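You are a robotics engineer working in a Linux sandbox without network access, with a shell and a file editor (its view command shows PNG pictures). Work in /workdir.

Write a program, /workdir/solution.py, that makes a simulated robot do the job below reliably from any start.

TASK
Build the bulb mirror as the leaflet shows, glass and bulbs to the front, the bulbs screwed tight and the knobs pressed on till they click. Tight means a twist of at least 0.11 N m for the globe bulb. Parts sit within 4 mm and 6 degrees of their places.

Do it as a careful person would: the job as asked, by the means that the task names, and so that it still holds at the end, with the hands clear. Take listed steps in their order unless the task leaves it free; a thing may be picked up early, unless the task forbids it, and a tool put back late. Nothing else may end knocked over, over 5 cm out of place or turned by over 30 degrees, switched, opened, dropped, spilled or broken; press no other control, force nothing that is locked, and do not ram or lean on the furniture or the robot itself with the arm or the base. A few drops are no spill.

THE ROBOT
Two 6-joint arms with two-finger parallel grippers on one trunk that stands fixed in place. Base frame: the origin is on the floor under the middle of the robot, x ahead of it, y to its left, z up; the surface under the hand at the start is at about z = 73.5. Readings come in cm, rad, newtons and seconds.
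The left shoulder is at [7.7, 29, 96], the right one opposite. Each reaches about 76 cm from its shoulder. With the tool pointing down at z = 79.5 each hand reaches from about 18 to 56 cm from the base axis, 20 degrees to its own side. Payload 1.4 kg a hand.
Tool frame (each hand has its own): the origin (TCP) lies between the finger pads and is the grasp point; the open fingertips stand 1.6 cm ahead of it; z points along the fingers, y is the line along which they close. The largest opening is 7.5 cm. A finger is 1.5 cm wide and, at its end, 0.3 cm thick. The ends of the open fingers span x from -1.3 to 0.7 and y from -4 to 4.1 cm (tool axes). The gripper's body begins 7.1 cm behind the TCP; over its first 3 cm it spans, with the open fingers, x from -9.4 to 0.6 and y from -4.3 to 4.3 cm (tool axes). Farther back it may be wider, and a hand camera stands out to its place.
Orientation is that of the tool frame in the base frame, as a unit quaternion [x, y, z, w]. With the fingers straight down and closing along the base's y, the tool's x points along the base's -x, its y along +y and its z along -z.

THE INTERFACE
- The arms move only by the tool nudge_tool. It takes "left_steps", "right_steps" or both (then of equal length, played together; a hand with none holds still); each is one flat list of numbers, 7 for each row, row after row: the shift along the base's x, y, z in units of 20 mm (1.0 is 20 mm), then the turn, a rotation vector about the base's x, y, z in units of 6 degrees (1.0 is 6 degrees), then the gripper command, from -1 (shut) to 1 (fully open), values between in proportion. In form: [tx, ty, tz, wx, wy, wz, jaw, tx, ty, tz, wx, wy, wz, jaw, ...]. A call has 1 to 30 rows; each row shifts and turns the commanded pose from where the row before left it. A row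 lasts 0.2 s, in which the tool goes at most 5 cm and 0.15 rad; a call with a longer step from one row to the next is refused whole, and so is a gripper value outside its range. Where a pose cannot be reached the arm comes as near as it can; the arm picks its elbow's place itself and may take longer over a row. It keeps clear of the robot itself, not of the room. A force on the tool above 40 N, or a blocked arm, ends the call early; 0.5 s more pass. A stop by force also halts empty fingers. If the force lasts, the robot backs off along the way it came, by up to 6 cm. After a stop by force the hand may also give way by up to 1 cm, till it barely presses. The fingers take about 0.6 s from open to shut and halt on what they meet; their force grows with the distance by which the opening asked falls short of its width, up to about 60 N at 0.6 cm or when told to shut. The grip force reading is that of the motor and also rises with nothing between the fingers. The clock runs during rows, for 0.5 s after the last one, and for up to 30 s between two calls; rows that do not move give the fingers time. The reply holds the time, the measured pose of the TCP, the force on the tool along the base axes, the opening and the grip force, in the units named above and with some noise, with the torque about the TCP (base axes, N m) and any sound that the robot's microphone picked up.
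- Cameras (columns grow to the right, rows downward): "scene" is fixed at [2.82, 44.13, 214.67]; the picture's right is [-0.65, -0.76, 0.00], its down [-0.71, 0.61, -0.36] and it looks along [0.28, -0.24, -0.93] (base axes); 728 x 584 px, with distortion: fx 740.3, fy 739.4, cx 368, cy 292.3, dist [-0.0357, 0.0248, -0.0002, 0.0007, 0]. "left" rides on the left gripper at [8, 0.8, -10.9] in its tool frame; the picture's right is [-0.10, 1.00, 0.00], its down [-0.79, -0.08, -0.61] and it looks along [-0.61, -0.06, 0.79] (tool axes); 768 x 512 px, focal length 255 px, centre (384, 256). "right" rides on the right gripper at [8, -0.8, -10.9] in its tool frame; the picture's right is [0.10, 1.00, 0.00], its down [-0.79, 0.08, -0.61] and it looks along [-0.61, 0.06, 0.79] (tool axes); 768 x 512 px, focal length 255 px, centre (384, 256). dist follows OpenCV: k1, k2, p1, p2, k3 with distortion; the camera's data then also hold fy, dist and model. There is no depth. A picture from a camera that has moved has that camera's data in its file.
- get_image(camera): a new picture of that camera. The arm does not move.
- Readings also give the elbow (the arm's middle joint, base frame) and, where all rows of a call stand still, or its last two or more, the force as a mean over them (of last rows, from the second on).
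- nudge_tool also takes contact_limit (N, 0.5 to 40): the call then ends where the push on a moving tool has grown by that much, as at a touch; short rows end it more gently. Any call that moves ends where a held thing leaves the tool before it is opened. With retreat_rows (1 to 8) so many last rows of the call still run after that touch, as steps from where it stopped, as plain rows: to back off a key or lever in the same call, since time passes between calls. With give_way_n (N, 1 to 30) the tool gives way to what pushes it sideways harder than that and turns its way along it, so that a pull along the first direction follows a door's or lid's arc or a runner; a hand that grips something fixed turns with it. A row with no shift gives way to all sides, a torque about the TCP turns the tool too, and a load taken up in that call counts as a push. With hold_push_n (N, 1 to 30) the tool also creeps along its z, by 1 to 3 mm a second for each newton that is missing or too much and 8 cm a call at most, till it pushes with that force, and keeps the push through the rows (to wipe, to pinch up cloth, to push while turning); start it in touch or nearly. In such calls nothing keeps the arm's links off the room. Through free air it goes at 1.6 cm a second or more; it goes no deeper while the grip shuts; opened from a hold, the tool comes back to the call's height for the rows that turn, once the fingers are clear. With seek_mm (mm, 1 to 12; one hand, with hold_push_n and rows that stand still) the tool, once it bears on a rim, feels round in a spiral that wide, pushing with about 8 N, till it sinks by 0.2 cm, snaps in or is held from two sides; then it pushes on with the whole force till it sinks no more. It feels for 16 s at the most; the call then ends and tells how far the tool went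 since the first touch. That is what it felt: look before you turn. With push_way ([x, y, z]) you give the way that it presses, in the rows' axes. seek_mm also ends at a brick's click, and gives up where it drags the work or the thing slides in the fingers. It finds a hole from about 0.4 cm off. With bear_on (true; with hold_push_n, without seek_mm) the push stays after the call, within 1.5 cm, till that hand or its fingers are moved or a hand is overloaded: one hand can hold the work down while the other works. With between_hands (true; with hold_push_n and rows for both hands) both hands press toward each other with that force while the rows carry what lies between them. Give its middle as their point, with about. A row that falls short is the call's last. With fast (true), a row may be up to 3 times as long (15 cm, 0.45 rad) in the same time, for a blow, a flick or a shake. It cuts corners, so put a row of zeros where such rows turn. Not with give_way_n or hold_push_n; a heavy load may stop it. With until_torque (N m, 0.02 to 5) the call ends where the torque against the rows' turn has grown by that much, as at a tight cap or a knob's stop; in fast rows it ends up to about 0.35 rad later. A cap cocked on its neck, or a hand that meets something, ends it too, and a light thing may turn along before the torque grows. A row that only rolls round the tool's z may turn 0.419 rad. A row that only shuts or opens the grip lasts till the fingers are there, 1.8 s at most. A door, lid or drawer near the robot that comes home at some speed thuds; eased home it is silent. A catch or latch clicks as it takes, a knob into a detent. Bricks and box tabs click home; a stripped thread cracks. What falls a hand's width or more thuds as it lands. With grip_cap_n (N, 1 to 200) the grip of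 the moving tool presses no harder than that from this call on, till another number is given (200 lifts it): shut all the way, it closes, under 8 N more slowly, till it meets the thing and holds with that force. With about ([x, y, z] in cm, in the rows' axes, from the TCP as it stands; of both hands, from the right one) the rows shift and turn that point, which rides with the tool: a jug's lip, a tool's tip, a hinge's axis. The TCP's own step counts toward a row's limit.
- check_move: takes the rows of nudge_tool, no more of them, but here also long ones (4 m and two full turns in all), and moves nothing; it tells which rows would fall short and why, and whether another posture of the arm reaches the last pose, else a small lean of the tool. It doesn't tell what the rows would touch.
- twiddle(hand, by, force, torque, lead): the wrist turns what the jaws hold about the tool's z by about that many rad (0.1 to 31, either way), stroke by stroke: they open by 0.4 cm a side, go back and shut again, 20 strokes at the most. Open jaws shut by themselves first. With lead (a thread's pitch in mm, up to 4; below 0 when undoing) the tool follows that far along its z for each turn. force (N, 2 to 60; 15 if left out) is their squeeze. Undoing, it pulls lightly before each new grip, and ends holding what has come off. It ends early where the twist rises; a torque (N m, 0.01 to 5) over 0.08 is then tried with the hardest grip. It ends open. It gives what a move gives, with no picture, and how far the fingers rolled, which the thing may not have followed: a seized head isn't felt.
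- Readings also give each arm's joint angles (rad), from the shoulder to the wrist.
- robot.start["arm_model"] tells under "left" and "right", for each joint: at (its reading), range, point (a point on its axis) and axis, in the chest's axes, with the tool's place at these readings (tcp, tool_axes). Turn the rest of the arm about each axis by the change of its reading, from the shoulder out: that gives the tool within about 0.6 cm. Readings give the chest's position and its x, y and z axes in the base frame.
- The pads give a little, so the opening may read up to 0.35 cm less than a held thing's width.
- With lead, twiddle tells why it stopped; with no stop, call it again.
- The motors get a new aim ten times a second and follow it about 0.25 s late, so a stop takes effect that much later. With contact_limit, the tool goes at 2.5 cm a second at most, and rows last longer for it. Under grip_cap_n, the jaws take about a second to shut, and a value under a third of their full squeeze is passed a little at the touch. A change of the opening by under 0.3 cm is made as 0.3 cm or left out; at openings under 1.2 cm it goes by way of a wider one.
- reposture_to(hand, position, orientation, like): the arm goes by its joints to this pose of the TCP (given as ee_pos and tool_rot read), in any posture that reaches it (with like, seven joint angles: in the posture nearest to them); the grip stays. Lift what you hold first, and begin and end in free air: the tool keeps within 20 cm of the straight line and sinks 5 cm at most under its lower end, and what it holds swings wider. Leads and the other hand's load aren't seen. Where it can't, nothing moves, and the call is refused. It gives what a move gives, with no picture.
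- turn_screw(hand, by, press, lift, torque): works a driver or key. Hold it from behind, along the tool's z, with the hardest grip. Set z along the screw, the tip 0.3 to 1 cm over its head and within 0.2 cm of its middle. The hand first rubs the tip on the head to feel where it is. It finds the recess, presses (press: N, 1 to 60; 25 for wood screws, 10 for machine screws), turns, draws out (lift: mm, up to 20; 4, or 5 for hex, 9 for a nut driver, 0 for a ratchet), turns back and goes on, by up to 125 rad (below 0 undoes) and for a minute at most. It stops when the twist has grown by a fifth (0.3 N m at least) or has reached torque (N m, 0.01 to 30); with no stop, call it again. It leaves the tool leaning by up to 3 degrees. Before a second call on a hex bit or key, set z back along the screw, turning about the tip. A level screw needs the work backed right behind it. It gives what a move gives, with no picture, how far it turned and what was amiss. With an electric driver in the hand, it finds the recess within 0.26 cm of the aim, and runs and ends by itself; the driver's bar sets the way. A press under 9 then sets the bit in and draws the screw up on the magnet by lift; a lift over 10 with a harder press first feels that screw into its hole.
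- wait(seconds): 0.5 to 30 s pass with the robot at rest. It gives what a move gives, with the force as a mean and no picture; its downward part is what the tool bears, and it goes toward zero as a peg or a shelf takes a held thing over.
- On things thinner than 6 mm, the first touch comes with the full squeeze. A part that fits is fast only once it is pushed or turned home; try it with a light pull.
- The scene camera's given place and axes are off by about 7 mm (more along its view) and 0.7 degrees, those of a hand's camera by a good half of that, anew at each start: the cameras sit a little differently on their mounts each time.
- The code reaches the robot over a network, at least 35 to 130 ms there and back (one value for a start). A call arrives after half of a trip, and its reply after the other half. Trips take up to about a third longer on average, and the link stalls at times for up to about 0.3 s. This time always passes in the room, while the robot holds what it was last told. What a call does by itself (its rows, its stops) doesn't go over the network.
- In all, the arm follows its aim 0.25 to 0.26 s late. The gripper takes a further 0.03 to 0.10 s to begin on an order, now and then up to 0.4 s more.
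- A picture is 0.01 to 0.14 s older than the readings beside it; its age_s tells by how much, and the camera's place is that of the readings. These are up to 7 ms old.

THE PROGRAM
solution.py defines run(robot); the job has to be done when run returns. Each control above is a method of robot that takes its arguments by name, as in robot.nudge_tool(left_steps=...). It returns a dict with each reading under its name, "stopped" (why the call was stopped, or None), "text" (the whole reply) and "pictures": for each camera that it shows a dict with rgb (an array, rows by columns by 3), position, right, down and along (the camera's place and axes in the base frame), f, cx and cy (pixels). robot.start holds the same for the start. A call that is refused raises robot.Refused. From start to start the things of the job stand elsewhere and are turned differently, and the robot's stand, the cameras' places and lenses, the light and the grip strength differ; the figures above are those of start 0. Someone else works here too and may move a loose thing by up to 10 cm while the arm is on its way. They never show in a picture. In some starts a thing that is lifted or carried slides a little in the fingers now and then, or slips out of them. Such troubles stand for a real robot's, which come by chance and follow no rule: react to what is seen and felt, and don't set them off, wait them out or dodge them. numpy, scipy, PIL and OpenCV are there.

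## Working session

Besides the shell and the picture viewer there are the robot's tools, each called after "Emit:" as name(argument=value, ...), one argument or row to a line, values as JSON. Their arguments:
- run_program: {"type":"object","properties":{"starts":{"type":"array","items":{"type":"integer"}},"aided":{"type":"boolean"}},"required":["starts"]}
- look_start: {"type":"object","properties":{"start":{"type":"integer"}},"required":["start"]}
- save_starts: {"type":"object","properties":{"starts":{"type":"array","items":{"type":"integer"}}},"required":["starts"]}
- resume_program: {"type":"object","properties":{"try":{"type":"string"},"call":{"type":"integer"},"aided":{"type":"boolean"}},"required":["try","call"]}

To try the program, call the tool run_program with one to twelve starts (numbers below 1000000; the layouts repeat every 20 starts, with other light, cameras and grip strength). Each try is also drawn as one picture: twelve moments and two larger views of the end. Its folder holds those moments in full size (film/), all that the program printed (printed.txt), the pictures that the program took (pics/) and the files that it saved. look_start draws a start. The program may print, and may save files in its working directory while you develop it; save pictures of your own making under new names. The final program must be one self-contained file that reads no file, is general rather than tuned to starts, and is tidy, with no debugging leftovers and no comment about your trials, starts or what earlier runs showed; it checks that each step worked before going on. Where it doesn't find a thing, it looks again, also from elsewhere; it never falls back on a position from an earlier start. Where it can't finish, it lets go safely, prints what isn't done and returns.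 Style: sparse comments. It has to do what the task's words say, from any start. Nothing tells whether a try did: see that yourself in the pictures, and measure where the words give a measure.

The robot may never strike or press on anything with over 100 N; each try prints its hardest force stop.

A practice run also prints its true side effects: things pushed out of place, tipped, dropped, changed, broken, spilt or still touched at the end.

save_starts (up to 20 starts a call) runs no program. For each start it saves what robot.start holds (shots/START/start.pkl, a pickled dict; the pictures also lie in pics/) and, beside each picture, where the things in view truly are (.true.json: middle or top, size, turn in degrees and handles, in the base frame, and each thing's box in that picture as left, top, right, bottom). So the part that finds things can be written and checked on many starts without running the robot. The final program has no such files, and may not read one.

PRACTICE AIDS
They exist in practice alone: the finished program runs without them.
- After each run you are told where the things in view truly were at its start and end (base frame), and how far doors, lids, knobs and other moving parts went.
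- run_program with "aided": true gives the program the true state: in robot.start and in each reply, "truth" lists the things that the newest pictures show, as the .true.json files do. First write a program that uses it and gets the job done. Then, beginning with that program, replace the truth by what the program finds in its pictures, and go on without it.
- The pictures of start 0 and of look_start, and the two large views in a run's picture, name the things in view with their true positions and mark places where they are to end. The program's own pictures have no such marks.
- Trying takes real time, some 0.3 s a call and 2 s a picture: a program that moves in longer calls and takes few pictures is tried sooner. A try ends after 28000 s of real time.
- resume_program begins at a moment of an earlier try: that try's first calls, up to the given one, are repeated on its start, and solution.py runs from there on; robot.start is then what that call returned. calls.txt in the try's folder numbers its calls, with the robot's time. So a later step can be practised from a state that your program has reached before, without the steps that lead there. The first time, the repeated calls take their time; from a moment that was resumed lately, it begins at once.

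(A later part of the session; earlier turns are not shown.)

```bash
cd /workdir; wc -l src/*.py; cat src/j_fit.py
```

```text
   201 src/a_geom.py
   225 src/b_shape.py
   331 src/c_see.py
   112 src/d_arm.py
   285 src/e_rig.py
   183 src/f_find.py
   214 src/g_grasp.py
   309 src/h_plan.py
   370 src/i_hands.py
   266 src/j_fit.py
   307 src/k_build.py
    11 src/l_run.py
  2814 total


# ---------------------------------------------------------------- fitting parts

ROCKING = 1.3


class Fitter(Hands):
    """Puts held parts into their seats."""

    def jostle(self, tipped=0.0):
        """Allows for the mirror having shifted a little under the hand, and for its frame rocking by some degrees."""
        parts, lean = [t for t in self.mirror() if t is not self.base], spread(0, (tipped, 0, 0))
        self.belief.loosen(self.base, spread((0.08, 0.08, 0), (0, 0, 0.4)))
        self.belief.loosen(self.base, lean / 4, self.base.local @ move(0, 6, 0))
        self.belief.loosen_together([t for t in parts if t.kind != 'knob'], lean, move(0, POCKET_Y, 2))
        for thing in parts:
            self.belief.loosen(thing, spread((0.02, 0.02, 0.01), 0.1))

    def orient(self, arm, seat, thing):
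        """Picks the best of the alike ways for a held part to sit; gives the degrees that a bulb can then be turned."""
        ease = self.rate_seat(arm, seat, grasp=inv(thing.local))
        if ease.max() < 0:
            ease = self.rate_seat(arm, seat)[:, [norm((seat.how.grasps - inv(thing.local)).reshape(-1, 16)).argmin()]]
        length, end = (v[0] for v in longest_run(ease > 0))
        if length < (4 if thing.kind == 'bulb' else 1):
            raise NoPlan(f'the {thing.kind} cannot be fitted as it is held')
        spare = max(length - 11, 0) // 2
        self.belief.respin(thing, inv(seat.how.twins[end - spare if thing.kind == 'bulb' else ease.argmax()]))
        return 15 * min(length - 1, 10)

    def cap_seen(self, bulb):
        """Whether the newest picture shows the neck and cap of a bulb where they are believed to be."""
        found = self.belief.match(self.view, bulb, -1.7)
        self.note('cap', found and round(found.score, 2), found and round(found.surprise, 1), bulb.local[:3, 2] / DEG)
        return bool(found and found.score > 0.38 and found.surprise < 3)

    def show(self, arm, bulb):
        """Rolls a bulb before the other hand's camera, to see how it leans in the fingers."""
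        viewer, rng, count = self.other(arm), self.belief.rng, 700
        poses = tool(rng.uniform((26, -10, 92), (42, 14, 108), (count, 3)), -arm.side * rng.uniform(10, 70, count),
                     rng.uniform(20, 80, count), rng.uniform(-180, 180, count))
        q = arm.solve(poses[:, None] @ bulb.local @ rz([-55, 0, 55]) @ inv(bulb.local))
        q = q[joint_room(q).min(1) > 10]
        free = self.clearance(arm, q, self.obstacles(arm, other_arm=False), load=(bulb, bulb.local))
        q = q[free.reshape(-1, 3).min(1) > 3.5]
        for rolls in q[np.argsort(abs(q[:, 0] - arm.q).max(1) + rng.normal(0, 0.15, len(q)))[:4]]:
            self.travel(arm, arm.pose(rolls[0]))
            T = bulb.pose()
            if not self.watch(viewer, around(T, 2, (-5, -2.5)), rolls, (11, 17), lambda u: -4 * abs(u @ T[:3, 2] + 0.15)):
                continue
            self.belief.loosen(bulb, spread(0.06, (8, 8, 8)), EYE)
            shown = []
            for roll in rolls:
                if shown:
                    self.go(arm, roll)
                shown.append(self.spot(viewer, bulb) and self.cap_seen(bulb))
            if shown[-1] and sum(shown) > 1:
                return
        raise Failed('the cap of a bulb cannot be seen')

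    def line_up(self, arm, seat, thing):
        """Holds a part just clear of its seat and squares it up in the pictures of both hands; gives the onlooker."""
        how, viewer = seat.how, self.other(arm)
        host = seat.hosts[0].thing if seat.hosts else self.base
        slipped = spread((0.06, 0.01, 0.06), (0.2, 1, 0.2))

        def at(height):
            return self.seat_pose(seat) @ move(0, 0, how.stroke + height)

        self.travel(arm, at(2.0) @ inv(thing.local))
        self.belief.loosen(thing, slipped, EYE)
        self.spot(arm, thing)
        seen = self.mirror_seen()
        sweep = arm.solve(at(np.linspace(-how.stroke, 2, 4)) @ inv(thing.local))
        sweep = [*sweep, arm.solve(at(-how.stroke) @ inv(thing.local) @ move(0, 0, -4))]
        if thing.kind == 'bulb':
            sweep += list(arm.solve(at(0) @ rz(-np.arange(30, 151, 30)) @ inv(thing.local)))
        sweep = [q for q in sweep if joint_room(q) > 0]
        keys = how.keys if thing.kind in ('pane', 'rail') else how.keys.mean(0)[None]
        self.carry_to(arm, thing, at(1.2))
        for key in keys[np.argsort(-norm(apply(at(0), keys) - viewer.shoulder[:3, 3]))]:
            R = at(0)[:3, :3]
            doubt = R.T @ self.belief.doubt(thing, host, apply(at(0), key)) @ R
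            weak = R[:, :2] @ np.linalg.eigh(doubt[:2, :2])[1][:, 1]
            slope = 0.5 if thing.kind in ('post', 'pane') else 0.15
            points = around(at(0) @ move(key), 1.5 if thing.kind == 'bulb' else 2.2, (0.2, 1.6))
            watching = self.watch(viewer, points, sweep, rate=lambda u: -2.5 * abs(u @ R[:, 2] - slope) - 1.5 * abs(u @ weak))
            if watching:
                self.spot(viewer, thing)
                seen = self.mirror_seen() or seen
            self.note('seen', arm, thing, self.seat_pose(seat))
        if not seen:
            raise Lost(self.base)
        if not watching:
            self.make_way(viewer, sweep)
            self.travel(arm, at(2.0) @ inv(thing.local))
        self.carry_to(arm, thing, at(0.7))
        self.look(arm)
        if watching:
            self.spot(viewer, thing)
        for _ in range(4):
            self.carry_to(arm, thing, at(0.3))
            self.note('near', arm, thing, self.seat_pose(seat))
            if self.miss(thing, self.seat_pose(seat))[0] < (0.13 if thing.kind in SMALL else 0.1):
                break
        return viewer if watching else arm

    def swing(self, arm, hub, degrees, feed=0.0, **options):
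        """Turns the hand about a hub's z, following the thread; gives the degrees made and whether it got there."""
        arm.anchor()
        before, a = arm.pose(), np.linspace(0, degrees, int(abs(degrees) / 2) + 2)[1:]
        advance = move(0, 0, a / 360 * PITCH - feed * np.minimum(abs(a) / 15, 1))
        through = self.trace(arm, hub @ rz(a) @ advance @ inv(hub) @ before, **options)
        return abs(difference(arm.pose(), before)[3:] @ hub[:3, 2]) / DEG, through

    def hub(self, seat, bulb):
        return frame(self.seat_pose(seat)[:3, :3], bulb.pose()[:3, 3])

    def set_back(self, seat):
        """How far the play of the posts in the base has let a socket go back."""
        return np.mean([post.thing.local[1, 2] for post in self.seats[:2]]) * (seat.local[2, 3] - 1.5)

    def look_again(self, arm, viewer):
        self.jostle(ROCKING)
        for eye in dict.fromkeys((arm, viewer)):
            self.look(eye)

    def plumb(self, arm, seat):
        """Stands the frame upright by the bulb in the hand."""
        if abs(shift := self.set_back(seat)) > 0.2:
            self.step(arm, move(-self.base.pose()[:3, 1] * shift) @ arm.pose())
            self.note('plumb', round(shift, 2))
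            undo = move(0, POCKET_Y, 1.5) @ rx(shift / (seat.local[2, 3] - 1.5) / DEG) @ move(0, -POCKET_Y, -1.5)
            for thing in self.mirror():
                if thing.kind not in ('base', 'knob'):
                    thing.local = undo @ thing.local

    def start_thread(self, arm, seat, bulb, viewer, span):
        """Feeds a bulb up to the thread and gives it a first stroke; tells whether that went as it should."""
        start = TURNS * PITCH
        felt = self.press(arm, bulb, lambda: self.seat_pose(seat), 2.8, floor=start - 0.5 + min(self.set_back(seat), 0))
        if felt[-1][0] > start + 0.22 or sum(height > start + 0.22 and push > 2.2 for height, push in felt) > 1:
            self.relax(arm)
            return False
        hub = self.hub(seat, bulb)
        angle, _ = self.swing(arm, hub, -span, speed=2.5, until_torque=0.3)
        self.note('first', arm, bulb, self.seat_pose(seat), angle)
        if angle > 40:
            arm.anchor()
            self.line(arm, move(hub[:3, 2] * np.clip(arm.force @ hub[:3, 2] / 12, 0, 0.35)) @ arm.pose())
            self.belief.loosen(bulb, spread((0.08, 0.02, 0.08), (2.5, 2.5, 0)), bulb.local)
            self.look_again(arm, viewer)
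            self.note('started', arm, bulb, self.seat_pose(seat))
            aside, height = self.miss(bulb, self.seat_pose(seat))
            if aside < 0.6 and height < start + 0.25:
                self.plumb(arm, seat)
                return True
        self.swing(arm, hub, angle + 10, speed=2.5)
        return False

    def has_caught(self, arm, seat, bulb, viewer):
        """Whether a bulb that has just been let go stays straight."""
        self.jostle(ROCKING)
        self.belief.loosen(bulb, spread((0, 0, 0.15), (5, 5, 0)), bulb.local @ PIVOT)
        seen = [self.sighted(self.look(eye), bulb) for eye in dict.fromkeys((arm, viewer))]
        sag = norm(apply(inv(self.seat_pose(seat)), bulb.pose()[:3, 3])[:2])
        self.note('released', arm, bulb, self.seat_pose(seat), sag * 10)
        return any(seen) and sag < 0.3

    def screw_in(self, arm, seat, bulb, viewer, span):
        """Turns a bulb in until the twist has stopped strokes running; gives False, holding it, if it never caught."""
        if not self.start_thread(arm, seat, bulb, viewer, span):
            return False
        grasp, turned, stops = frame(inv(bulb.local)[:3, :3], np.zeros(3)), span, 0
        self.fix(seat, bulb, (TURNS - span / 360) * PITCH)
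        self.grip(arm, 2 * BULB_RADIUS + 1.0)
        if not self.has_caught(arm, seat, bulb, viewer):
            self.step(arm, frame(arm.pose()[:3, :3], bulb.pose()[:3, 3]))
            self.clasp(arm, bulb, 2 * BULB_RADIUS)
            self.swing(arm, self.hub(seat, bulb), span + 10, speed=2.5)
            seat.thing = None
            return False
        for stroke in range(26):
            hub = self.hub(seat, bulb)
            now = heading((inv(hub) @ arm.pose() @ inv(grasp))[:3, 0])
            arm.anchor()
            self.trace(arm, hub @ rz(np.linspace(now, 0, int(abs(now) / 2) + 3)[1:]) @ grasp, 3.6)
            if stroke < 2 or norm(arm.force) > 4:
                self.sighted(self.look(arm), bulb, [(bulb, spread(0.15, 0.2))])
            hub = self.hub(seat, bulb)
            if norm(difference(hub @ grasp, arm.pose())[:3]) > 0.17:
                self.step(arm, hub @ grasp)
            squeeze = GRIP['bulb'] + (12 if turned > 270 * TURNS else 0)
            if abs(self.grip(arm, 0, grip_cap_n=squeeze) - 2 * BULB_RADIUS) > 0.6:
                self.let_go(arm, 2 * BULB_RADIUS)
                raise Lost(bulb)
            feed = 0.2 * (stroke == 0 or turned > 420 * TURNS)
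            angle, through = self.swing(arm, hub, -span, feed, speed=1.5 if stops else 3.2, until_torque=0.2 + 0.04 * stops)
            self.note('stroke', stroke, round(angle), round(turned + angle), through, arm.force @ hub[:3, :3], arm.gap)
            advance = min(angle, max(360 * TURNS - turned, 0)) / 360 * PITCH
            bulb.local, turned = bulb.local @ move(0, 0, -advance), turned + angle
            stops = 0 if through else stops + 1 if angle < 45 else 1
            if stops >= (2 if turned > 320 * TURNS else 4):
                self.look_again(arm, viewer)
                self.plumb(arm, seat)
                return True
            self.grip(arm, 2 * BULB_RADIUS + 1.0)
        self.flaws.append('a bulb does not get tight')
        return True

    def fix(self, seat, thing, height=0.0):
        home = inv(self.base.pose()) @ self.seat_pose(seat) @ move(0, 0, height)
        self.belief.put(thing, self.base, home, spread((0.04, 0.04, 0.15), (0.6, 0.6, 0.5)), home)
        seat.thing = thing

    def insert(self, arm, seat, thing, viewer, span):
        """Slides or screws a lined-up part home; tells whether it got there."""
        if thing.kind == 'bulb':
            return self.screw_in(arm, seat, thing, viewer, span)
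        self.press(arm, thing, lambda: self.seat_pose(seat), 4, 31 if thing.kind == 'knob' else 7)
        self.relax(arm)
        if thing.kind == 'knob':
            home = self.heard('snap', 'click')
        else:
            self.belief.loosen(thing, spread((0.15, 0.02, 0.15), (0.6, 2, 0.6)), EYE)
            self.jostle()
            self.spot(viewer, thing)
            home = self.miss(thing, self.seat_pose(seat))[1] < 0.4
        self.note('pressed', arm, thing, self.seat_pose(seat))
        if home:
            self.fix(seat, thing)
        return home

    def withdraw(self, arm, seat, thing):
        goal = self.seat_pose(seat)
        arm.anchor()
        self.line(arm, move(goal[:3, 2] * (seat.how.stroke + 2 - self.miss(thing, goal)[1])) @ arm.pose(), 0.8)
        self.belief.loosen(thing, spread((0.1, 0.02, 0.1), (1, 3, 1)), EYE)
        self.jostle(ROCKING * (thing.kind == 'bulb'))
        self.spot(arm, thing)

    def fit(self, arm, seat, thing):
        """Puts a held part into its seat, lets go and sees that it stays."""
        for _ in range(4):
            if thing.kind == 'bulb':
                self.show(arm, thing)
            span = self.orient(arm, seat, thing)
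            viewer = self.line_up(arm, seat, thing)
            self.note('lined up')
            if self.insert(arm, seat, thing, viewer, span):
                break
            self.withdraw(arm, seat, thing)
        else:
            raise Failed(f'the {thing.kind} does not go in')
        self.let_go(arm, arm.gap + 0.1 + 0.2 * (thing.kind == 'bulb'))
        seat.done = True
        self.jostle(ROCKING * (thing.kind == 'bulb'))
        if not any(self.in_seat(self.look(eye), seat) for eye in (arm, viewer)):
            raise Lost(thing)
        self.note('left', arm, thing, self.base.pose() @ seat.local, 10 * self.set_back(seat) if thing.kind == 'bulb' else 0)

    def in_seat(self, view, seat):
        thing = seat.thing
        seen = self.sighted(view, thing, [(thing, spread((0.1, 0.1, 0.5), 1), thing.local)])
        return seen and max(self.miss(thing, self.seat_pose(seat))) < 0.45
```

```bash
cd /workdir; cat src/i_hands.py
```

```text
# ---------------------------------------------------------------- looking, picking and moving things

class Lost(Failed):
    """A thing is not where it was believed to be."""

    def __init__(self, thing, dropped=False):
        super().__init__(f'the {thing.kind} ' + ('has slipped from the fingers' if dropped else 'is not where it was'))
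        self.thing, self.dropped = thing, dropped


GRIP = {'post': 55, 'rail': 55, 'pane': 55, 'bulb': 20, 'knob': 55, 'finial': 25}
RATTLE = {'bulb': (spread((0.05, 0.05, 0.1), (8, 8, 0)), PIVOT), 'pane': (spread((0.25, 0.05, 0.03), (1.8, 0, 0.3)), EYE)}


def rattled(thing, share=1.0):
    """How a part may have shifted in its holder."""
    sigma, pivot = RATTLE[thing.kind]
    return thing, share * sigma, thing.local @ pivot


def centred(local, thing):
    """A part's pose in the hand once the pads have squared it up."""
    axes = local[:3, :3]
    k = abs(axes[1]).argmax()
    if thing.kind not in SMALL:
        twist = np.cross(axes[:, k] * np.sign(axes[1, k]), Y)
    else:
        twist = np.zeros(3) if thing.kind == 'bulb' else np.cross(axes[:, 2], unit(axes[:, 2] * (1, 0, 1)))
    local = exp6(np.r_[0, 0, 0, twist]) @ local
    return move(-Y * apply(local, centre_of(thing))[1]) @ local


class Hands(Planner):
    """Skills of the two hands."""

    def note(self, *words):
        pass

    def send(self, arm, path, **options):
        through = super().send(arm, path, **options)
        for hand in self.belief.arms:
            thing = self.held(hand)
            if thing and hand.gap < max(HANDLING[thing.kind].widths.min() - 0.7, 0.08):
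                self.belief.put(thing, None, thing.pose(), spread(0.1, 1))
                raise Lost(thing, dropped=True)
        return through

    def sighted(self, view, thing, shifts=()):
        """Whether a thing shows in a picture, if need be after allowing for shifts (what, how much, about where)."""
        found = view.matches.get(thing)
        for shift in shifts:
            if found is None or found.good:
                break
            before = self.belief.P.copy()
            self.belief.loosen(*shift)
            found = self.belief.match(view, thing)
            if found and found.good and found.score > 0.5:
                self.belief.update(*found.measurement)
                view.matches.update(self.belief.observe(view))
            else:
                self.belief.P = before
            found = view.matches.get(thing)
        return bool(found and found.good)

    def mirror_seen(self):
        """Whether the newest picture shows the mirror, perhaps a little off its place."""
        shifts = [(self.base, spread((k, k, 0.02), (0.1, 0.1, 4 * k))) for k in (0.3, 1.1)]
        parts = [t for t in self.mirror() if t in self.view.matches and t.kind in ('base', 'post', 'rail')]
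        return any(self.view.matches[t].good for t in parts) or any(self.sighted(self.view, t, shifts) for t in parts)

    def spot(self, arm, thing):
        """Looks at a thing that lies on the table or is held."""
        view = self.look(arm)
        if thing is self.base:
            return self.mirror_seen()
        if isinstance(thing.parent, Arm):
            shifts = [(thing, spread((k, 0.02, k), (1, 8 * k, 1)), EYE) for k in (0.25, 0.7)]
        else:
            movers = [t for t in (thing.parent, thing) if t and not self.sighted(view, t)]
            shifts = [(t, spread((k, k, 0.03), (0.2, 0.2, 4 * k))) for k in (0.4, 1.2) for t in movers]
            if thing.kind in RATTLE and thing.parent:
                shifts = [rattled(thing, 1.5)] + shifts
        return self.sighted(view, thing, shifts)

    def sweep_boxes(self, arm, sweep):
        load = self.held(arm)
        return np.vstack([arm.boxes(q, 1) for q in sweep] + [load.boxes(arm.pose(q) @ load.local) for q in sweep if load])

    def watch(self, arm, points, sweep=(), near=(13, 28), rate=None):
        """Brings the arm's camera to bear on points, clear of the other arm's coming poses (joint readings)."""
        boxes = np.vstack([self.obstacles(arm)] + ([self.sweep_boxes(self.other(arm), sweep)] if len(sweep) else []))
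        q, seen, eye = vantages(self, arm, points, boxes, self.obstacles(arm, sight=True), near)
        if not len(q) or seen.max() == 0:
            return False
        sight = eye - points.mean(0)
        score = 3 * seen / seen.max() - norm(sight) / 12 - abs(q - arm.q).max(1) / 4 + (rate(unit(sight)) if rate else 0)
        for k in np.argsort(-score)[:3]:
            try:
                self.go(arm, q[k])
                return True
            except Blocked:
                continue
        return False

    def park(self, arm):
        """Takes an arm out to its side; where the other one has it hemmed in, that one goes first."""
        aside = {hand: tool((27, 42 * hand.side, 104), 20 * hand.side, 15) for hand in self.belief.arms}
        try:
            self.go(arm, aside[arm])
        except Blocked:
            for hand in (self.other(arm), arm):
                self.go(hand, aside[hand])

    def make_way(self, arm, sweep):
        """Takes an idle arm out of the space that the other one is about to use."""
        if self.clearance(arm, arm.q, self.sweep_boxes(self.other(arm), sweep))[0] < 2.5 and not self.held(arm):
            self.park(arm)

    def travel(self, arm, T):
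        """Moves a hand through free space, with the idle one out of its way."""
        if not joint_room(arm.solve(T)) > 1.5:
            raise Blocked(f'a place lies out of the {arm.name} arm\'s reach')
        self.make_way(self.other(arm), subdivide(arm.q, arm.solve(T), 15 * DEG)[1:])
        try:
            self.go(arm, T)
        except Blocked:
            if self.held(self.other(arm)):
                raise
            self.park(self.other(arm))
            self.go(arm, T)

    def close_in(self, arm, thing, grasp, opening):
        """Brings the open fingers round a thing, looking on the way."""
        self.grip(arm, opening)
        self.travel(arm, thing.pose() @ grasp @ move(0, 0, -4))
        for back in (4, 2.4):
            expected = thing.pose() @ grasp
            if not self.spot(arm, thing) and back == 4:
                raise Lost(thing)
            change = norm(difference(thing.pose() @ grasp, expected) * (1, 1, 1, 6, 6, 6))
            if change > 0.6:
                (self.travel if change > 1.5 and back == 4 else self.step)(arm, thing.pose() @ grasp @ move(0, 0, -back))
            self.step(arm, thing.pose() @ grasp @ move(0, 0, -2.4 * (back == 4)))
        if norm(difference(thing.pose() @ grasp, arm.pose())[:3]) > 0.15:
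            self.step(arm, thing.pose() @ grasp)

    def clasp(self, arm, thing, width):
        """Shuts the fingers on a part."""
        if not max(width - 0.5, 0.08) < self.grip(arm, 0, grip_cap_n=GRIP[thing.kind]) < width + 0.35:
            self.let_go(arm, max(width, arm.gap))
            raise Lost(thing)
        local = centred(inv(arm.pose()) @ thing.pose(), thing)
        self.belief.put(thing, arm, local, spread((0.12, 0.04, 0.12), (0.6, 2, 0.6)), EYE)

    def seize(self, arm, thing, index):
        how = HANDLING[thing.kind]
        self.close_in(arm, thing, how.grasps[index], how.widths[index] + SPARE[thing.kind])
        self.note('grasp', arm, thing, thing.pose() @ how.grasps[index])
        self.clasp(arm, thing, how.widths[index])

    def pick(self, arm, thing, index):
        for alike in self.loose(thing.kind) * (thing.kind in RATTLE):
            self.belief.loosen(*rattled(alike))
        self.belief.respin(thing, HANDLING[thing.kind].twins[rate_picks(self, arm, thing)[:, index].argmax()])
        holder = inv(self.bulb_tray.pose()) @ thing.pose()
        self.seize(arm, thing, index)
        thing.origin = self.bulb_tray.pose() @ holder if thing.kind in RATTLE else thing.pose()
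        arm.anchor()
        self.line(arm, move(Z * LIFT) @ arm.pose(), 0.8)
        self.spot(arm, thing)

    def let_go(self, arm, width, back=3.5):
        self.grip(arm, width + 0.9)
        arm.anchor()
        self.line(arm, arm.pose() @ move(0, 0, -back), 1.0)
        self.step_clear(arm, 0.7)

    def step_clear(self, arm, berth):
        """Draws an empty hand up or back until nothing is near it or between its fingers."""
        up, back = np.array([(0, 0), (0, 1.5), (1.5, 0), (0, 3), (3, 0), (2, 2), (0, 5), (5, 0), (4, 4), (8, 2)]).T
        ends = move(up[:, None] * Z) @ arm.pose() @ move(0, 0, -back)
        q, boxes = arm.solve(ends), self.obstacles(arm)
        free = np.minimum(self.clearance(arm, q, boxes, 0), self.clearance(arm, q, boxes))
        passing = self.clearance(arm, (q + arm.q) / 2, boxes)
        best = np.where(passing >= min(passing[0], 1) - 0.1, np.minimum(free, berth), -9).argmax()
        if free[best] > free[0] + 0.2:
            arm.anchor()
            self.line(arm, ends[best])

    def hand_over(self, arm, thing, merit):
        """The other hand fetches a part and passes it to this one; gives this hand's grasp."""
        how, giver = HANDLING[thing.kind], self.other(arm)
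        i, j, meeting = self.plan_handover(thing, arm, merit, rate_picks(self, giver, thing).max(0) - how.costs)
        self.pick(giver, thing, i)
        self.travel(giver, meeting @ inv(thing.local))
        self.spot(giver, thing)
        self.seize(arm, thing, j)
        self.let_go(giver, how.widths[i], 4)
        self.spot(arm, thing)
        return j

    def put_down(self, arm, thing, pose):
        """Lowers a part until it stands, and lets go."""
        self.travel(arm, move(Z * 2.5) @ pose @ inv(thing.local))
        self.spot(arm, thing)
        self.step(arm, move(Z * 0.9) @ pose @ inv(thing.local))
        arm.brace()
        rest = arm.force[2]
        for height in np.arange(0.5, -0.9, -0.3):
            self.step(arm, move(Z * height) @ pose @ inv(thing.local))
            if arm.force[2] - rest > 2.5:
                break
        self.relax(arm)
        self.belief.put(thing, None, move(*thing.pose()[:2, 3], pose[2, 3]) @ frame(pose[:3, :3], np.zeros(3)),
                        spread((0.4, 0.4, 0.05), (0.3, 0.3, 2)))
        self.let_go(arm, arm.gap + 0.2)

    def relay(self, arm, thing, merit=None, avoid=()):
        carries = rate_picks(self, arm, thing).max(0) - HANDLING[thing.kind].costs
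        index, pose = self.plan_relay(thing, arm, carries, merit, avoid)
        self.pick(arm, thing, index)
        self.put_down(arm, thing, pose)

    def fetch(self, arm, thing, merit):
        """Gets a part into a grasp of merit; gives that grasp's index."""
        for _ in range(3):
            ease = rate_picks(self, arm, thing).max(0)
            score = merit + np.where(ease > 0, ease / 2, -20)
            if score.max() > (max(merit.max() - 0.5, -2) if thing.kind in SMALL else -2):
                break
            if thing.kind not in SMALL:
                return self.hand_over(arm, thing, merit)
            try:
                self.relay(arm, thing, merit)
            except NoPlan:
                break
        if score.max() < -2:
            raise NoPlan(f'the {thing.kind} cannot be gripped as it has to be')
        self.pick(arm, thing, score.argmax())
        return score.argmax()

    def look_over(self, arm, thing, near=(16, 28)):
        """Takes a good look at a thing from somewhere else."""
        probes = thing.shape.probes
        points = apply(thing.pose(), probes[:: len(probes) // 20 + 1, :3])
        self.watch(arm, np.vstack([points + Z * (0.3 + probes[0, 3]), around(move(points.mean(0)), 2.5, [1.5])]),
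                   near=near, rate=lambda u: u[:, 2] + 0.3 * self.belief.rng.normal(size=len(u)))
        return self.spot(arm, thing)

    def haul(self, arm, thing, way):
        """Slides what the hand grips along the table, making up for the arm's give; tells whether the grip held."""
        arm.brace()
        hold, rest, width = inv(thing.pose()) @ arm.pose(), arm.force[2], arm.gap
        for poses in np.array_split(way, len(way) // 5 + 1) + [way[-1:]] * 4:
            left = difference(way[-1], thing.pose())
            if norm(left[:2]) < 0.35 and abs(left[5]) < 1.5 * DEG or norm(arm.force) > 24:
                break
            lift = move(Z * np.clip((arm.force[2] - rest + 1) / 25, -0.15, 0.3))
            arm.anchor()
            moved = self.trace(arm, lift @ poses @ inv(level(thing.pose())) @ arm.pose(), 1.2)
            self.note('haul', left, arm.force, arm.torque, arm.gap)
            if arm.gap < width / 2:
                return False
            thing.local = level(arm.pose() @ inv(hold))
            if not moved:
                break
        self.relax(arm)
        thing.local = level(arm.pose() @ inv(hold))
        return True

    def unsettle(self, arm, thing, shift, degrees):
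        """Takes the base or a tray to be only about where the hand has slid it."""
        self.belief.put(thing, None, thing.local, spread((0, 0, 0.05), 0.2))
        self.belief.loosen(thing, spread((shift, shift, 0), (0, 0, degrees)), move(arm.pose()[:3, 3]))

    def drag(self, thing, way):
        """Slides the bare base or a tray along the table, as far along the way as one grip allows."""
        handles, width = (wall_handles(), WALL) if thing is self.base else (rim_handles(), RIM)
        arm, handle, count = self.choose_handle(thing, way, *handles, width + 1.2)
        if count < min(4, len(way)):
            raise NoPlan(f'no hand can move the {thing.kind}')
        self.note('drag', arm.name, count, len(way))
        self.make_way(self.other(arm), arm.solve(way[:count:4] @ handle))
        self.close_in(arm, thing, handle, width + 1.3)
        if not max(width - 0.55, 0.05) < self.grip(arm, 0, grip_cap_n=55) < width + 0.45:
            self.let_go(arm, width + 0.3)
            raise Lost(thing)
        doubt = 1 if self.haul(arm, thing, way[1:count]) else 3
        self.unsettle(arm, thing, 0.5 * doubt, 4 * doubt)
        self.let_go(arm, width + 0.3, 4)
        if not self.spot(arm, thing) and not self.look_over(arm, thing, (22, 32)):
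            raise Lost(thing)

    def shove(self, k, length):
        """Pushes the base, with what stands on it, low down with the shut fingertips."""
        arm, handle, count = self.rate_push(level(self.base.pose()), k, length)
        self.note('shove', arm.name, PUSH_PLACES[k][:2, 3], k % 3, count)
        self.make_way(self.other(arm), arm.solve(self.base.pose() @ PUSH_ARCS[k, :count + 1:3] @ handle))
        self.close_in(arm, self.base, handle, 0)
        way = level(self.base.pose()) @ PUSH_ARCS[k, :count + 1]
        poses, tip = way @ PUSH_PLACES[k] @ move(0.2, 0, 0) @ inv(PUSH_PLACES[k] @ STANDOFF) @ handle, (-0.3, 0, 1.6)
        arm.brace()
        rest, force = arm.force[2], 6.5 * (way[0] @ PUSH_PLACES[k])[:3, 0]
        for part in np.array_split(poses, count // 4 + 1) + [poses[-1:]] * 3:
            arm.anchor()
            ramp = np.minimum(np.arange(len(part)) / 2 + 0.5, 1)[:, None]
            moved = self.trace(arm, part, 1.0, ramp * arm.flex(force, tip))
            force = Z * 0.8 * (arm.force[2] - rest)
            off = norm((apply(poses, tip) - apply(arm.pose(), tip))[:, :2])
            self.note('push', off.argmin(), off.min().round(2), apply(arm.pose(), tip)[2] - TABLE, arm.force)
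            if not moved or off.argmin() == count or norm(arm.force) > 26:
                break
        self.base.local = way[off.argmin()]
        self.note('guess', planar(self.base.local) * (1, 1, 3.5))
        self.unsettle(arm, self.base, 0.4 + 0.02 * count, 1.5 + 0.25 * count)
        self.relax(arm)
        aside = move(-(self.base.local @ PUSH_PLACES[k])[:3, 0]) @ arm.pose()
        self.trace(arm, np.concatenate([between(arm.pose(), aside), between(aside, aside @ move(0, 0, -3.5))]))
        self.look(arm)
        if not self.look_over(arm, self.base, (22, 32)):
            raise Lost(self.base)
        self.note('truly', planar(self.base.local) * (1, 1, 3.5))

    def miss(self, thing, goal):
        """How far a held part's leading points lie beside their way home, and how far above home."""
        keys = HANDLING[thing.kind].keys
        offsets = apply(inv(goal) @ thing.pose(), keys) - keys
        return norm(offsets[:, :2]).max(), offsets[:, 2].mean()

    def carry_to(self, arm, thing, T, **options):
        tip = apply(thing.local, HANDLING[thing.kind].keys.mean(0))
        return self.step(arm, T @ inv(thing.local), tip, 0.25 if thing.kind in ('pane', 'rail') else 0.6, **options)

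    def press(self, arm, thing, goal, light, hard=None, floor=-1.2):
        """Feeds a part home until it resists with light newtons, or with hard ones once it is nearly there;
        gives the heights and pushes on the way."""
        stroke, axis = HANDLING[thing.kind].stroke, goal()[:3, 2]
        rest, push, felt, self.sounds = arm.force, 0, [], []
        arm.brace()
        for _ in range(40):
            height = self.miss(thing, goal())[1]
            limit = hard if hard and height < stroke - 0.35 else light
            if push > 3 and limit > 10:
                self.bear_down(arm, thing, axis, rest, limit)
                break
            if push > limit or height < floor:
                break
            stride = 0.35 if height > stroke - 0.9 else np.clip(height - 0.5, 0.3, 2.5)
            stride = 0.25 if push > 4 else min(stride, height - floor + 0.1)
            moved = self.carry_to(arm, thing, goal() @ move(0, 0, height - stride))
            push = (arm.force - rest) @ axis
            self.note('press', arm, thing, goal(), push)
            felt.append((self.miss(thing, goal())[1], push))
            if self.heard('snap', 'click') or not moved:
                break
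        return felt

    def bear_down(self, arm, thing, axis, rest, limit):
        """Builds up a straight push on a part until it clicks."""
        start = thing.pose()[:3, 3]
        for _ in range(12):
            force = arm.force - rest
            change = 0.7 * (force - axis * (force @ axis)) - axis * 6
            arm.anchor()
            moved = self.follow(arm, subdivide(arm.q, arm.q + arm.flex(change, thing.local[:3, 3]))[1:], 0.7, rest=2)
            self.note('bear', (thing.pose()[:3, 3] - start).round(2), arm.force - rest)
            if self.heard('snap', 'click') or not moved or (arm.force - rest) @ axis > limit:
                break
```

```bash
cd /workdir; cat src/k_build.py src/l_run.py
```

```text
# ---------------------------------------------------------------- the job

OVERVIEWS = [(29, 36, 103, 5, 12, 0), (30, 12, 102, -25, 12, 0), (34, 24, 103, -10, 24, 0), (38, 14, 98, -25, 6, -45),
             (33, 46, 98, 20, 5, -30), (26, 28, 99, 0, 5, 0), (36, 40, 102, 10, 24, 20)]


class Builder(Fitter):
    """Works through the leaflet."""

    def __init__(self, robot):
        super().__init__(robot)
        self.served, self.bumps = [], 0

    def overview(self):
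        """Finds the trays and the base from high above."""
        large = [self.bulb_tray, self.base, self.frame_tray]
        self.hazards = [fixed_box((17, -100, 0), (150, 100, TABLE + 17.5)), fixed_box((55, -100, 0), (150, 100, 140))]
        for arm in self.belief.arms:
            self.look_at_fingers(View(arm, self.robot.start['pictures'][arm.name]['rgb']))
            self.park(arm)
        for k, (x, y, z, yaw, pitch, roll) in enumerate(OVERVIEWS):
            for arm in self.belief.arms:
                with suppress(Blocked):
                    self.travel(arm, tool((x, y * arm.side + 4, z), yaw * arm.side, pitch, roll * arm.side))
                view = self.picture(arm)
                self.look_at_fingers(view)
                self.belief.observe(view)
                for thing in large:
                    if not thing.known and self.find(view, thing) and thing is self.bulb_tray:
                        self.unpack(view)
                self.note('overview', view)
            self.belief.soften(0.15)
            if k and all(thing.known for thing in large):
                self.hazards = []
                return
        raise Failed(f'the {next(thing.kind for thing in large if not thing.known)} is nowhere to be seen')

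    def unpack(self, view):
        """The bulbs and the pane come in holders on their tray."""
        if norm(self.frame_tray.pose()[:3, 3] - self.bulb_tray.pose()[:3, 3]) < 24:
            self.frame_tray.known = False
        self.belief.put(self.belief.add('pane'), self.bulb_tray, PANE_SLOT, spread((0.25, 0.1, 0.05), (0.7, 0.2, 0.3)))
        for nest in NESTS:
            bulb = self.belief.add('bulb')
            self.belief.put(bulb, self.bulb_tray, nest, spread(0.08, (1.5, 1.5, 0)), nest @ PIVOT)
        self.belief.observe(view, self.group(self.bulb_tray))

    def survey(self):
        """Finds all parts. The arms keep to the strip of table that the trays take up."""
        self.overview()
        (x, right, _), left = self.bulb_tray.pose()[:3, 3], self.frame_tray.pose()[1, 3]
        self.front_edge, self.middle = x - 17, (left + right) / 2
        self.area = np.array([(x - 18, right - 24), (x + 20, left + 22)])
        self.room = np.array([TABLE_BOX, fixed_box((0, -100, 0), (30, 100, 30), move(x + 20.5, 0, TABLE) @ ry(30)),
                              fixed_box((x + 28, -100, 105), (150, 100, 140))])
        for tray, kinds, spot in ((self.frame_tray, ('rail', 'post', 'post'), (0, 0, 0)),
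                                  (self.frame_tray, ('finial', 'finial'), (6, -10, 0)),
                                  (self.bulb_tray, ('knob', 'knob'), (0, -9, 0))):
            wanted = [self.belief.add(kind) for kind in kinds]
            for thing in wanted:
                thing.origin = tray.pose() @ move(spot)
            self.seek(wanted, wanted[0].origin[:3, 3], 30, looks=18)
        for arm in self.belief.arms:
            self.look_over(arm, self.base, (22, 32))

    def seek(self, wanted, near, radius, height=6, looks=12):
        """Searches the table for things, outward from a place and from ever new viewpoints."""
        cells = np.stack(grid(*[np.arange(a + 2, b, 3) for a, b in self.area.T], [TABLE + 3.5]), 1)
        reach = 8 if wanted[0].kind in SMALL else 13 if wanted[0].kind in HANDLING else 20
        likely = np.exp(-norm(cells[:, :2] - near[:2]) / 10)
        need = likely.copy()
        self.hazards = [fixed_box((-radius, -radius, 0), (radius, radius, height), move(*near[:2], TABLE))]
        try:
            for k in range(looks):
                target = cells[need.argmax()] if reach < 15 else near + self.belief.rng.normal(0, (3, 3, 0))
                arm = min(self.free_arms(), key=lambda a: norm(a.shoulder[:3, 3] - target) + self.belief.rng.normal(0, 4))
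                self.watch(arm, cells[norm(cells - target) < reach], near=(14 + reach, 22 + reach), rate=lambda u: 2 * u[:, 2])
                view = self.look(arm)
                uv, depth = project(arm.camera(), cells)
                need[(sample(view.mask, uv) == 0) & (depth > 0) & (depth < 35)] *= 0.3
                if all(thing.known or self.find(self.view, thing) and self.confirm(arm, thing) for thing in wanted):
                    return True
                need[norm(cells - target) < 5] *= 0.5
                need += 0.05 * likely * (k % 3 == 2)
            return False
        finally:
            self.hazards = []

    def confirm(self, arm, thing):
        """Finds a small part once more from close above, where it can't be mistaken."""
        if thing.kind not in SMALL:
            return True
        place, thing.known = thing.pose()[:3, 3], False
        self.watch(arm, around(move(place), 2.5, [1.5]), near=(15, 23), rate=lambda u: 4 * u[:, 2])
        return self.find(self.look(arm), thing, place)

    def back_off(self):
        """Opens the empty hands and draws them out of tight places."""
        for arm in self.free_arms():
            if arm.jaw < -0.9:
                self.grip(arm, arm.gap + 1.2)
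            self.step_clear(arm, 2)

    def refind(self, thing, looks):
        """Looks for a thing where it was, then all round that place."""
        place, tall = thing.pose()[:3, 3], thing is self.base and self.seats[0].done
        arms = sorted(self.free_arms(), key=lambda arm: norm(arm.shoulder[:3, 3] - place))
        near = (16, 28) if thing.kind in HANDLING else (26, 36)
        if thing.known and any(self.look_over(arms[k % len(arms)], thing, near) for k in range(looks)):
            return True
        thing.known = False
        if thing.kind in PATTERNS and self.seek([thing], place, *(22, 25) if tall else (14, 6)):
            return True
        if thing.kind not in HANDLING:
            thing.known, self.hazards = True, [fixed_box((-22, -22, 0), (22, 22, 25), move(*place[:2], TABLE))]
            raise Hopeless(f'the {thing.kind} cannot be found')
        return False

    def recover(self, thing, dropped):
        """Finds a thing again that was moved or has fallen."""
        seat = next((seat for seat in self.seats if seat.thing is thing), None)
        if dropped:
            thing.known = norm((thing.pose() - thing.origin)[:2, 3]) < 3
        if dropped and thing.known and thing.kind in RATTLE:
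            self.belief.put(thing, self.bulb_tray, inv(self.bulb_tray.pose()) @ thing.origin, spread((0.3, 0.1, 0.1), 0.5))
            self.belief.loosen(*rattled(thing))
        elif dropped and thing.known:
            self.belief.put(thing, None, thing.origin, spread((0.7, 0.7, 0.1), (0.5, 0.5, 4)))
        self.back_off()
        if isinstance(thing.parent, Thing):
            self.refind(thing.parent, 1)
        found = self.refind(thing, 1 + bool(seat) + (thing.kind not in PATTERNS))
        if seat and not (found and thing.parent is self.base and seat.done and self.in_seat(self.view, seat)):
            seat.done, seat.thing = False, None
            if found and thing.parent:
                self.belief.put(thing, None, thing.pose(), spread(0.1, 1))
        if not found:
            raise Failed(f'the {thing.kind} cannot be found')

    def move_tray(self, tray, goal):
        """Slides a tray straight along its length, with all that lies on it."""
        self.homes.setdefault(tray, tray.pose())
        for _ in range(2):
            start = level(tray.pose())
            shift = apply(inv(start), goal[:3, 3])[1]
            if abs(shift) > 1.0:
                self.load_trays()
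                self.drag(tray, start @ move(0, np.linspace(0, shift, int(abs(shift) / 0.6) + 2), 0))

    def restore(self, tray):
        self.persist(lambda: self.move_tray(tray, self.homes[tray]), lambda: self.offset(tray) < 2.8, 3)

    def clear_way(self, way, needed):
        """Moves the small parts that the base would run into, or hem in where they are needed."""
        swept = [self.base.boxes(T) for T in way] + [padded(self.mirror_boxes(way[-1], self.seats[:4]), 1.5)]
        for thing in self.loose('knob', 'finial'):
            hit = room_for(thing.pose(), thing.shape.probes, np.vstack(swept[:-1])) < 0.8
            later = max(rate_picks(self, arm, thing, None, self.mirror(), swept[-1:]).max() for arm in self.belief.arms)
            if hit or later < 0 and thing.kind in needed:
                for arm in sorted(self.free_arms(), key=lambda a: (HANDLING[thing.kind].costs - rate_picks(self, a, thing)).min()):
                    try:
                        self.relay(arm, thing, avoid=swept)
                        break
                    except NoPlan:
                        continue
                else:
                    if hit:
                        raise NoPlan(f'a {thing.kind} lies in the way of the base')

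    def relocate(self, seat):
        """Moves the base to where the hands can work on it, clearing small parts out of its way."""
        way, served = self.choose_stand([s for s in self.seats[self.seats.index(seat):] if not s.done])
        self.note('stand', way[-1][:2, 3], heading(way[-1][:3, 1]), len(served))
        if len(way) > 1:
            self.clear_way(way, {seat.kind for seat in served})
        for slack in (0.3, 1.0, 1.2, 1.5, 2.0, 2.0) * (len(way) > 1):
            if self.seats[0].done:
                push = self.plan_push(way[-1])
                if push is None:
                    break
                self.shove(*push)
            elif norm(planar(inv(self.base.pose()) @ way[-1])) > 1.3 * slack:
                rest = self.drag_way(way[-1], [])
                if rest is None or not self.can_move(rest):
                    break
                self.drag(self.base, rest)
        self.served = served

    def fill(self, seat):
        """Does one step of the leaflet, from whatever state the last attempt has left."""
        for arm in self.belief.arms:
            if self.held(arm):
                try:
                    return self.fit(arm, seat, self.held(arm))
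                except NoPlan:
                    self.put_back(arm)
        if not self.loose(seat.kind):
            thing = next((t for t in self.belief.things if t.kind == seat.kind and not t.known), None)
            if thing is None or thing.kind not in PATTERNS or not self.seek([thing], thing.origin[:3, 3], 14):
                raise Missing(f'a {seat.kind} is missing')
        self.load_trays()
        choice = self.choose_part(seat) if seat in self.served else None
        for _ in range(2):
            if choice is None:
                self.relocate(seat)
                choice = self.choose_part(seat)
        if choice is None:
            raise NoPlan(f'no hand can fit the {seat.kind}')
        thing, arm, merit = choice
        seat.tried.append((thing, arm))
        self.note('seat', self.seats.index(seat), seat.kind, arm.name)
        if pull := self.tray_pull(thing, arm, merit):
            self.move_tray(thing.parent, thing.parent.pose() @ move(0, -pull, 0))
        self.fetch(arm, thing, merit)
        self.note('fetched')
        self.fit(arm, seat, thing)

    def put_back(self, arm):
        """Lays a held part down where it came from, or on a free spot."""
        thing, rng = self.held(arm), self.belief.rng
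        how, poses = HANDLING[thing.kind], [thing.origin]
        if thing.kind not in ('pane', 'bulb'):
            spots = np.c_[rng.uniform(self.area[0] + 4, self.area[1] - 4, (300, 2)), np.zeros(300)]
            spots[:, 2] = self.floor_at(spots)
            poses += list(move(spots) @ rz(rng.uniform(0, 360, 300)) @ PATTERNS[thing.kind][0].rests[0])
        boxes = self.obstacles(arm, other_arm=False)
        free = room_for(move(Z * 0.5) @ np.array(poses), thing.shape.probes, boxes) > 0.3
        poses = (np.array(poses)[free | (np.arange(len(poses)) == 0)][:, None] @ how.twins).reshape(-1, 4, 4)
        T = poses @ inv(thing.local)
        ease = comfort(self, arm, stack(T, move(Z * 2.5) @ T, T @ move(0, 0, -3.5)), boxes, arm.gap + 1.2)
        if ease.max() < 0:
            raise NoPlan(f'there is no place to put the {thing.kind} down')
        self.put_down(arm, thing, poses[(ease > 0).argmax()])

    def persist(self, task, done, tries=7):
        """Repeats a task, dealing with what went wrong, until it is done."""
        lost = None
        for _ in range(tries):
            try:
                if lost:
                    thing, dropped, lost = lost.thing, lost.dropped, None
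                    self.recover(thing, dropped)
                if not done():
                    task()
            except Lost as trouble:
                lost = trouble
                self.note('trouble', trouble)
            except Bumped as trouble:
                lost, self.bumps = Lost(self.base), self.bumps + 1
                self.note('trouble', trouble)
                if self.bumps > 2:
                    raise Hopeless('the arms keep meeting things') from trouble
            except Missing as trouble:
                self.note('trouble', trouble)
                return False
            except Failed as trouble:
                self.note('trouble', trouble)
                self.back_off()
            if done() and not lost:
                return True
        return False

    def inspect(self):
        """Looks the finished mirror over; raises Lost for a part that isn't in its place."""
        unseen = [seat for seat in self.seats if seat.done]
        for k in range(6):
            if k > 1 and not unseen:
                return
            arm = self.belief.arms[k % 2]
            points = [apply(self.seat_pose(s), Z * (1 if s.kind in SMALL else 2)) for s in unseen or self.seats]
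            front = -self.base.pose()[:3, 1]
            self.watch(arm, np.array(points) + 2.5 * front, near=(22, 32), rate=lambda u: u @ front)
            view = self.look(arm)
            unseen = [seat for seat in unseen if not self.in_seat(view, seat)]
        if unseen:
            raise Lost(unseen[0].thing)

    def build(self):
        self.survey()
        self.note('surveyed')
        self.assemble()

    def assemble(self):
        for _ in range(2):
            for seat in self.seats:
                if not self.persist(lambda: self.fill(seat), lambda: seat.done) and seat.kind not in SMALL:
                    return
                if seat.kind in ('pane', 'rail'):
                    self.restore(self.bulb_tray if seat.kind == 'pane' else self.frame_tray)
                self.note('done')
            self.persist(self.inspect, lambda: False, 1)
            if all(seat.done for seat in self.seats):
                return

    def stand_down(self):
        """Puts down what is held and takes the hands clear."""
        for arm in self.belief.arms:
            self.persist(lambda: self.put_back(arm), lambda: not self.held(arm), 2)
        for tray in self.trays:
            self.restore(tray)
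        for arm in self.free_arms():
            try:
                self.park(arm)
            except Failed:
                self.back_off()


def run(robot):
    builder = Builder(robot)
    for stage in (builder.build, builder.stand_down):
        try:
            stage()
        except (Failed, Hopeless, robot.Refused) as trouble:
            print(f'Stopped: {trouble}.')
    undone = [f'a {seat.kind} is not fitted' for seat in builder.seats if not seat.done] + builder.flaws
    print('Not done: ' + '; '.join(undone) + '.' if undone else 'The mirror is built.')
```

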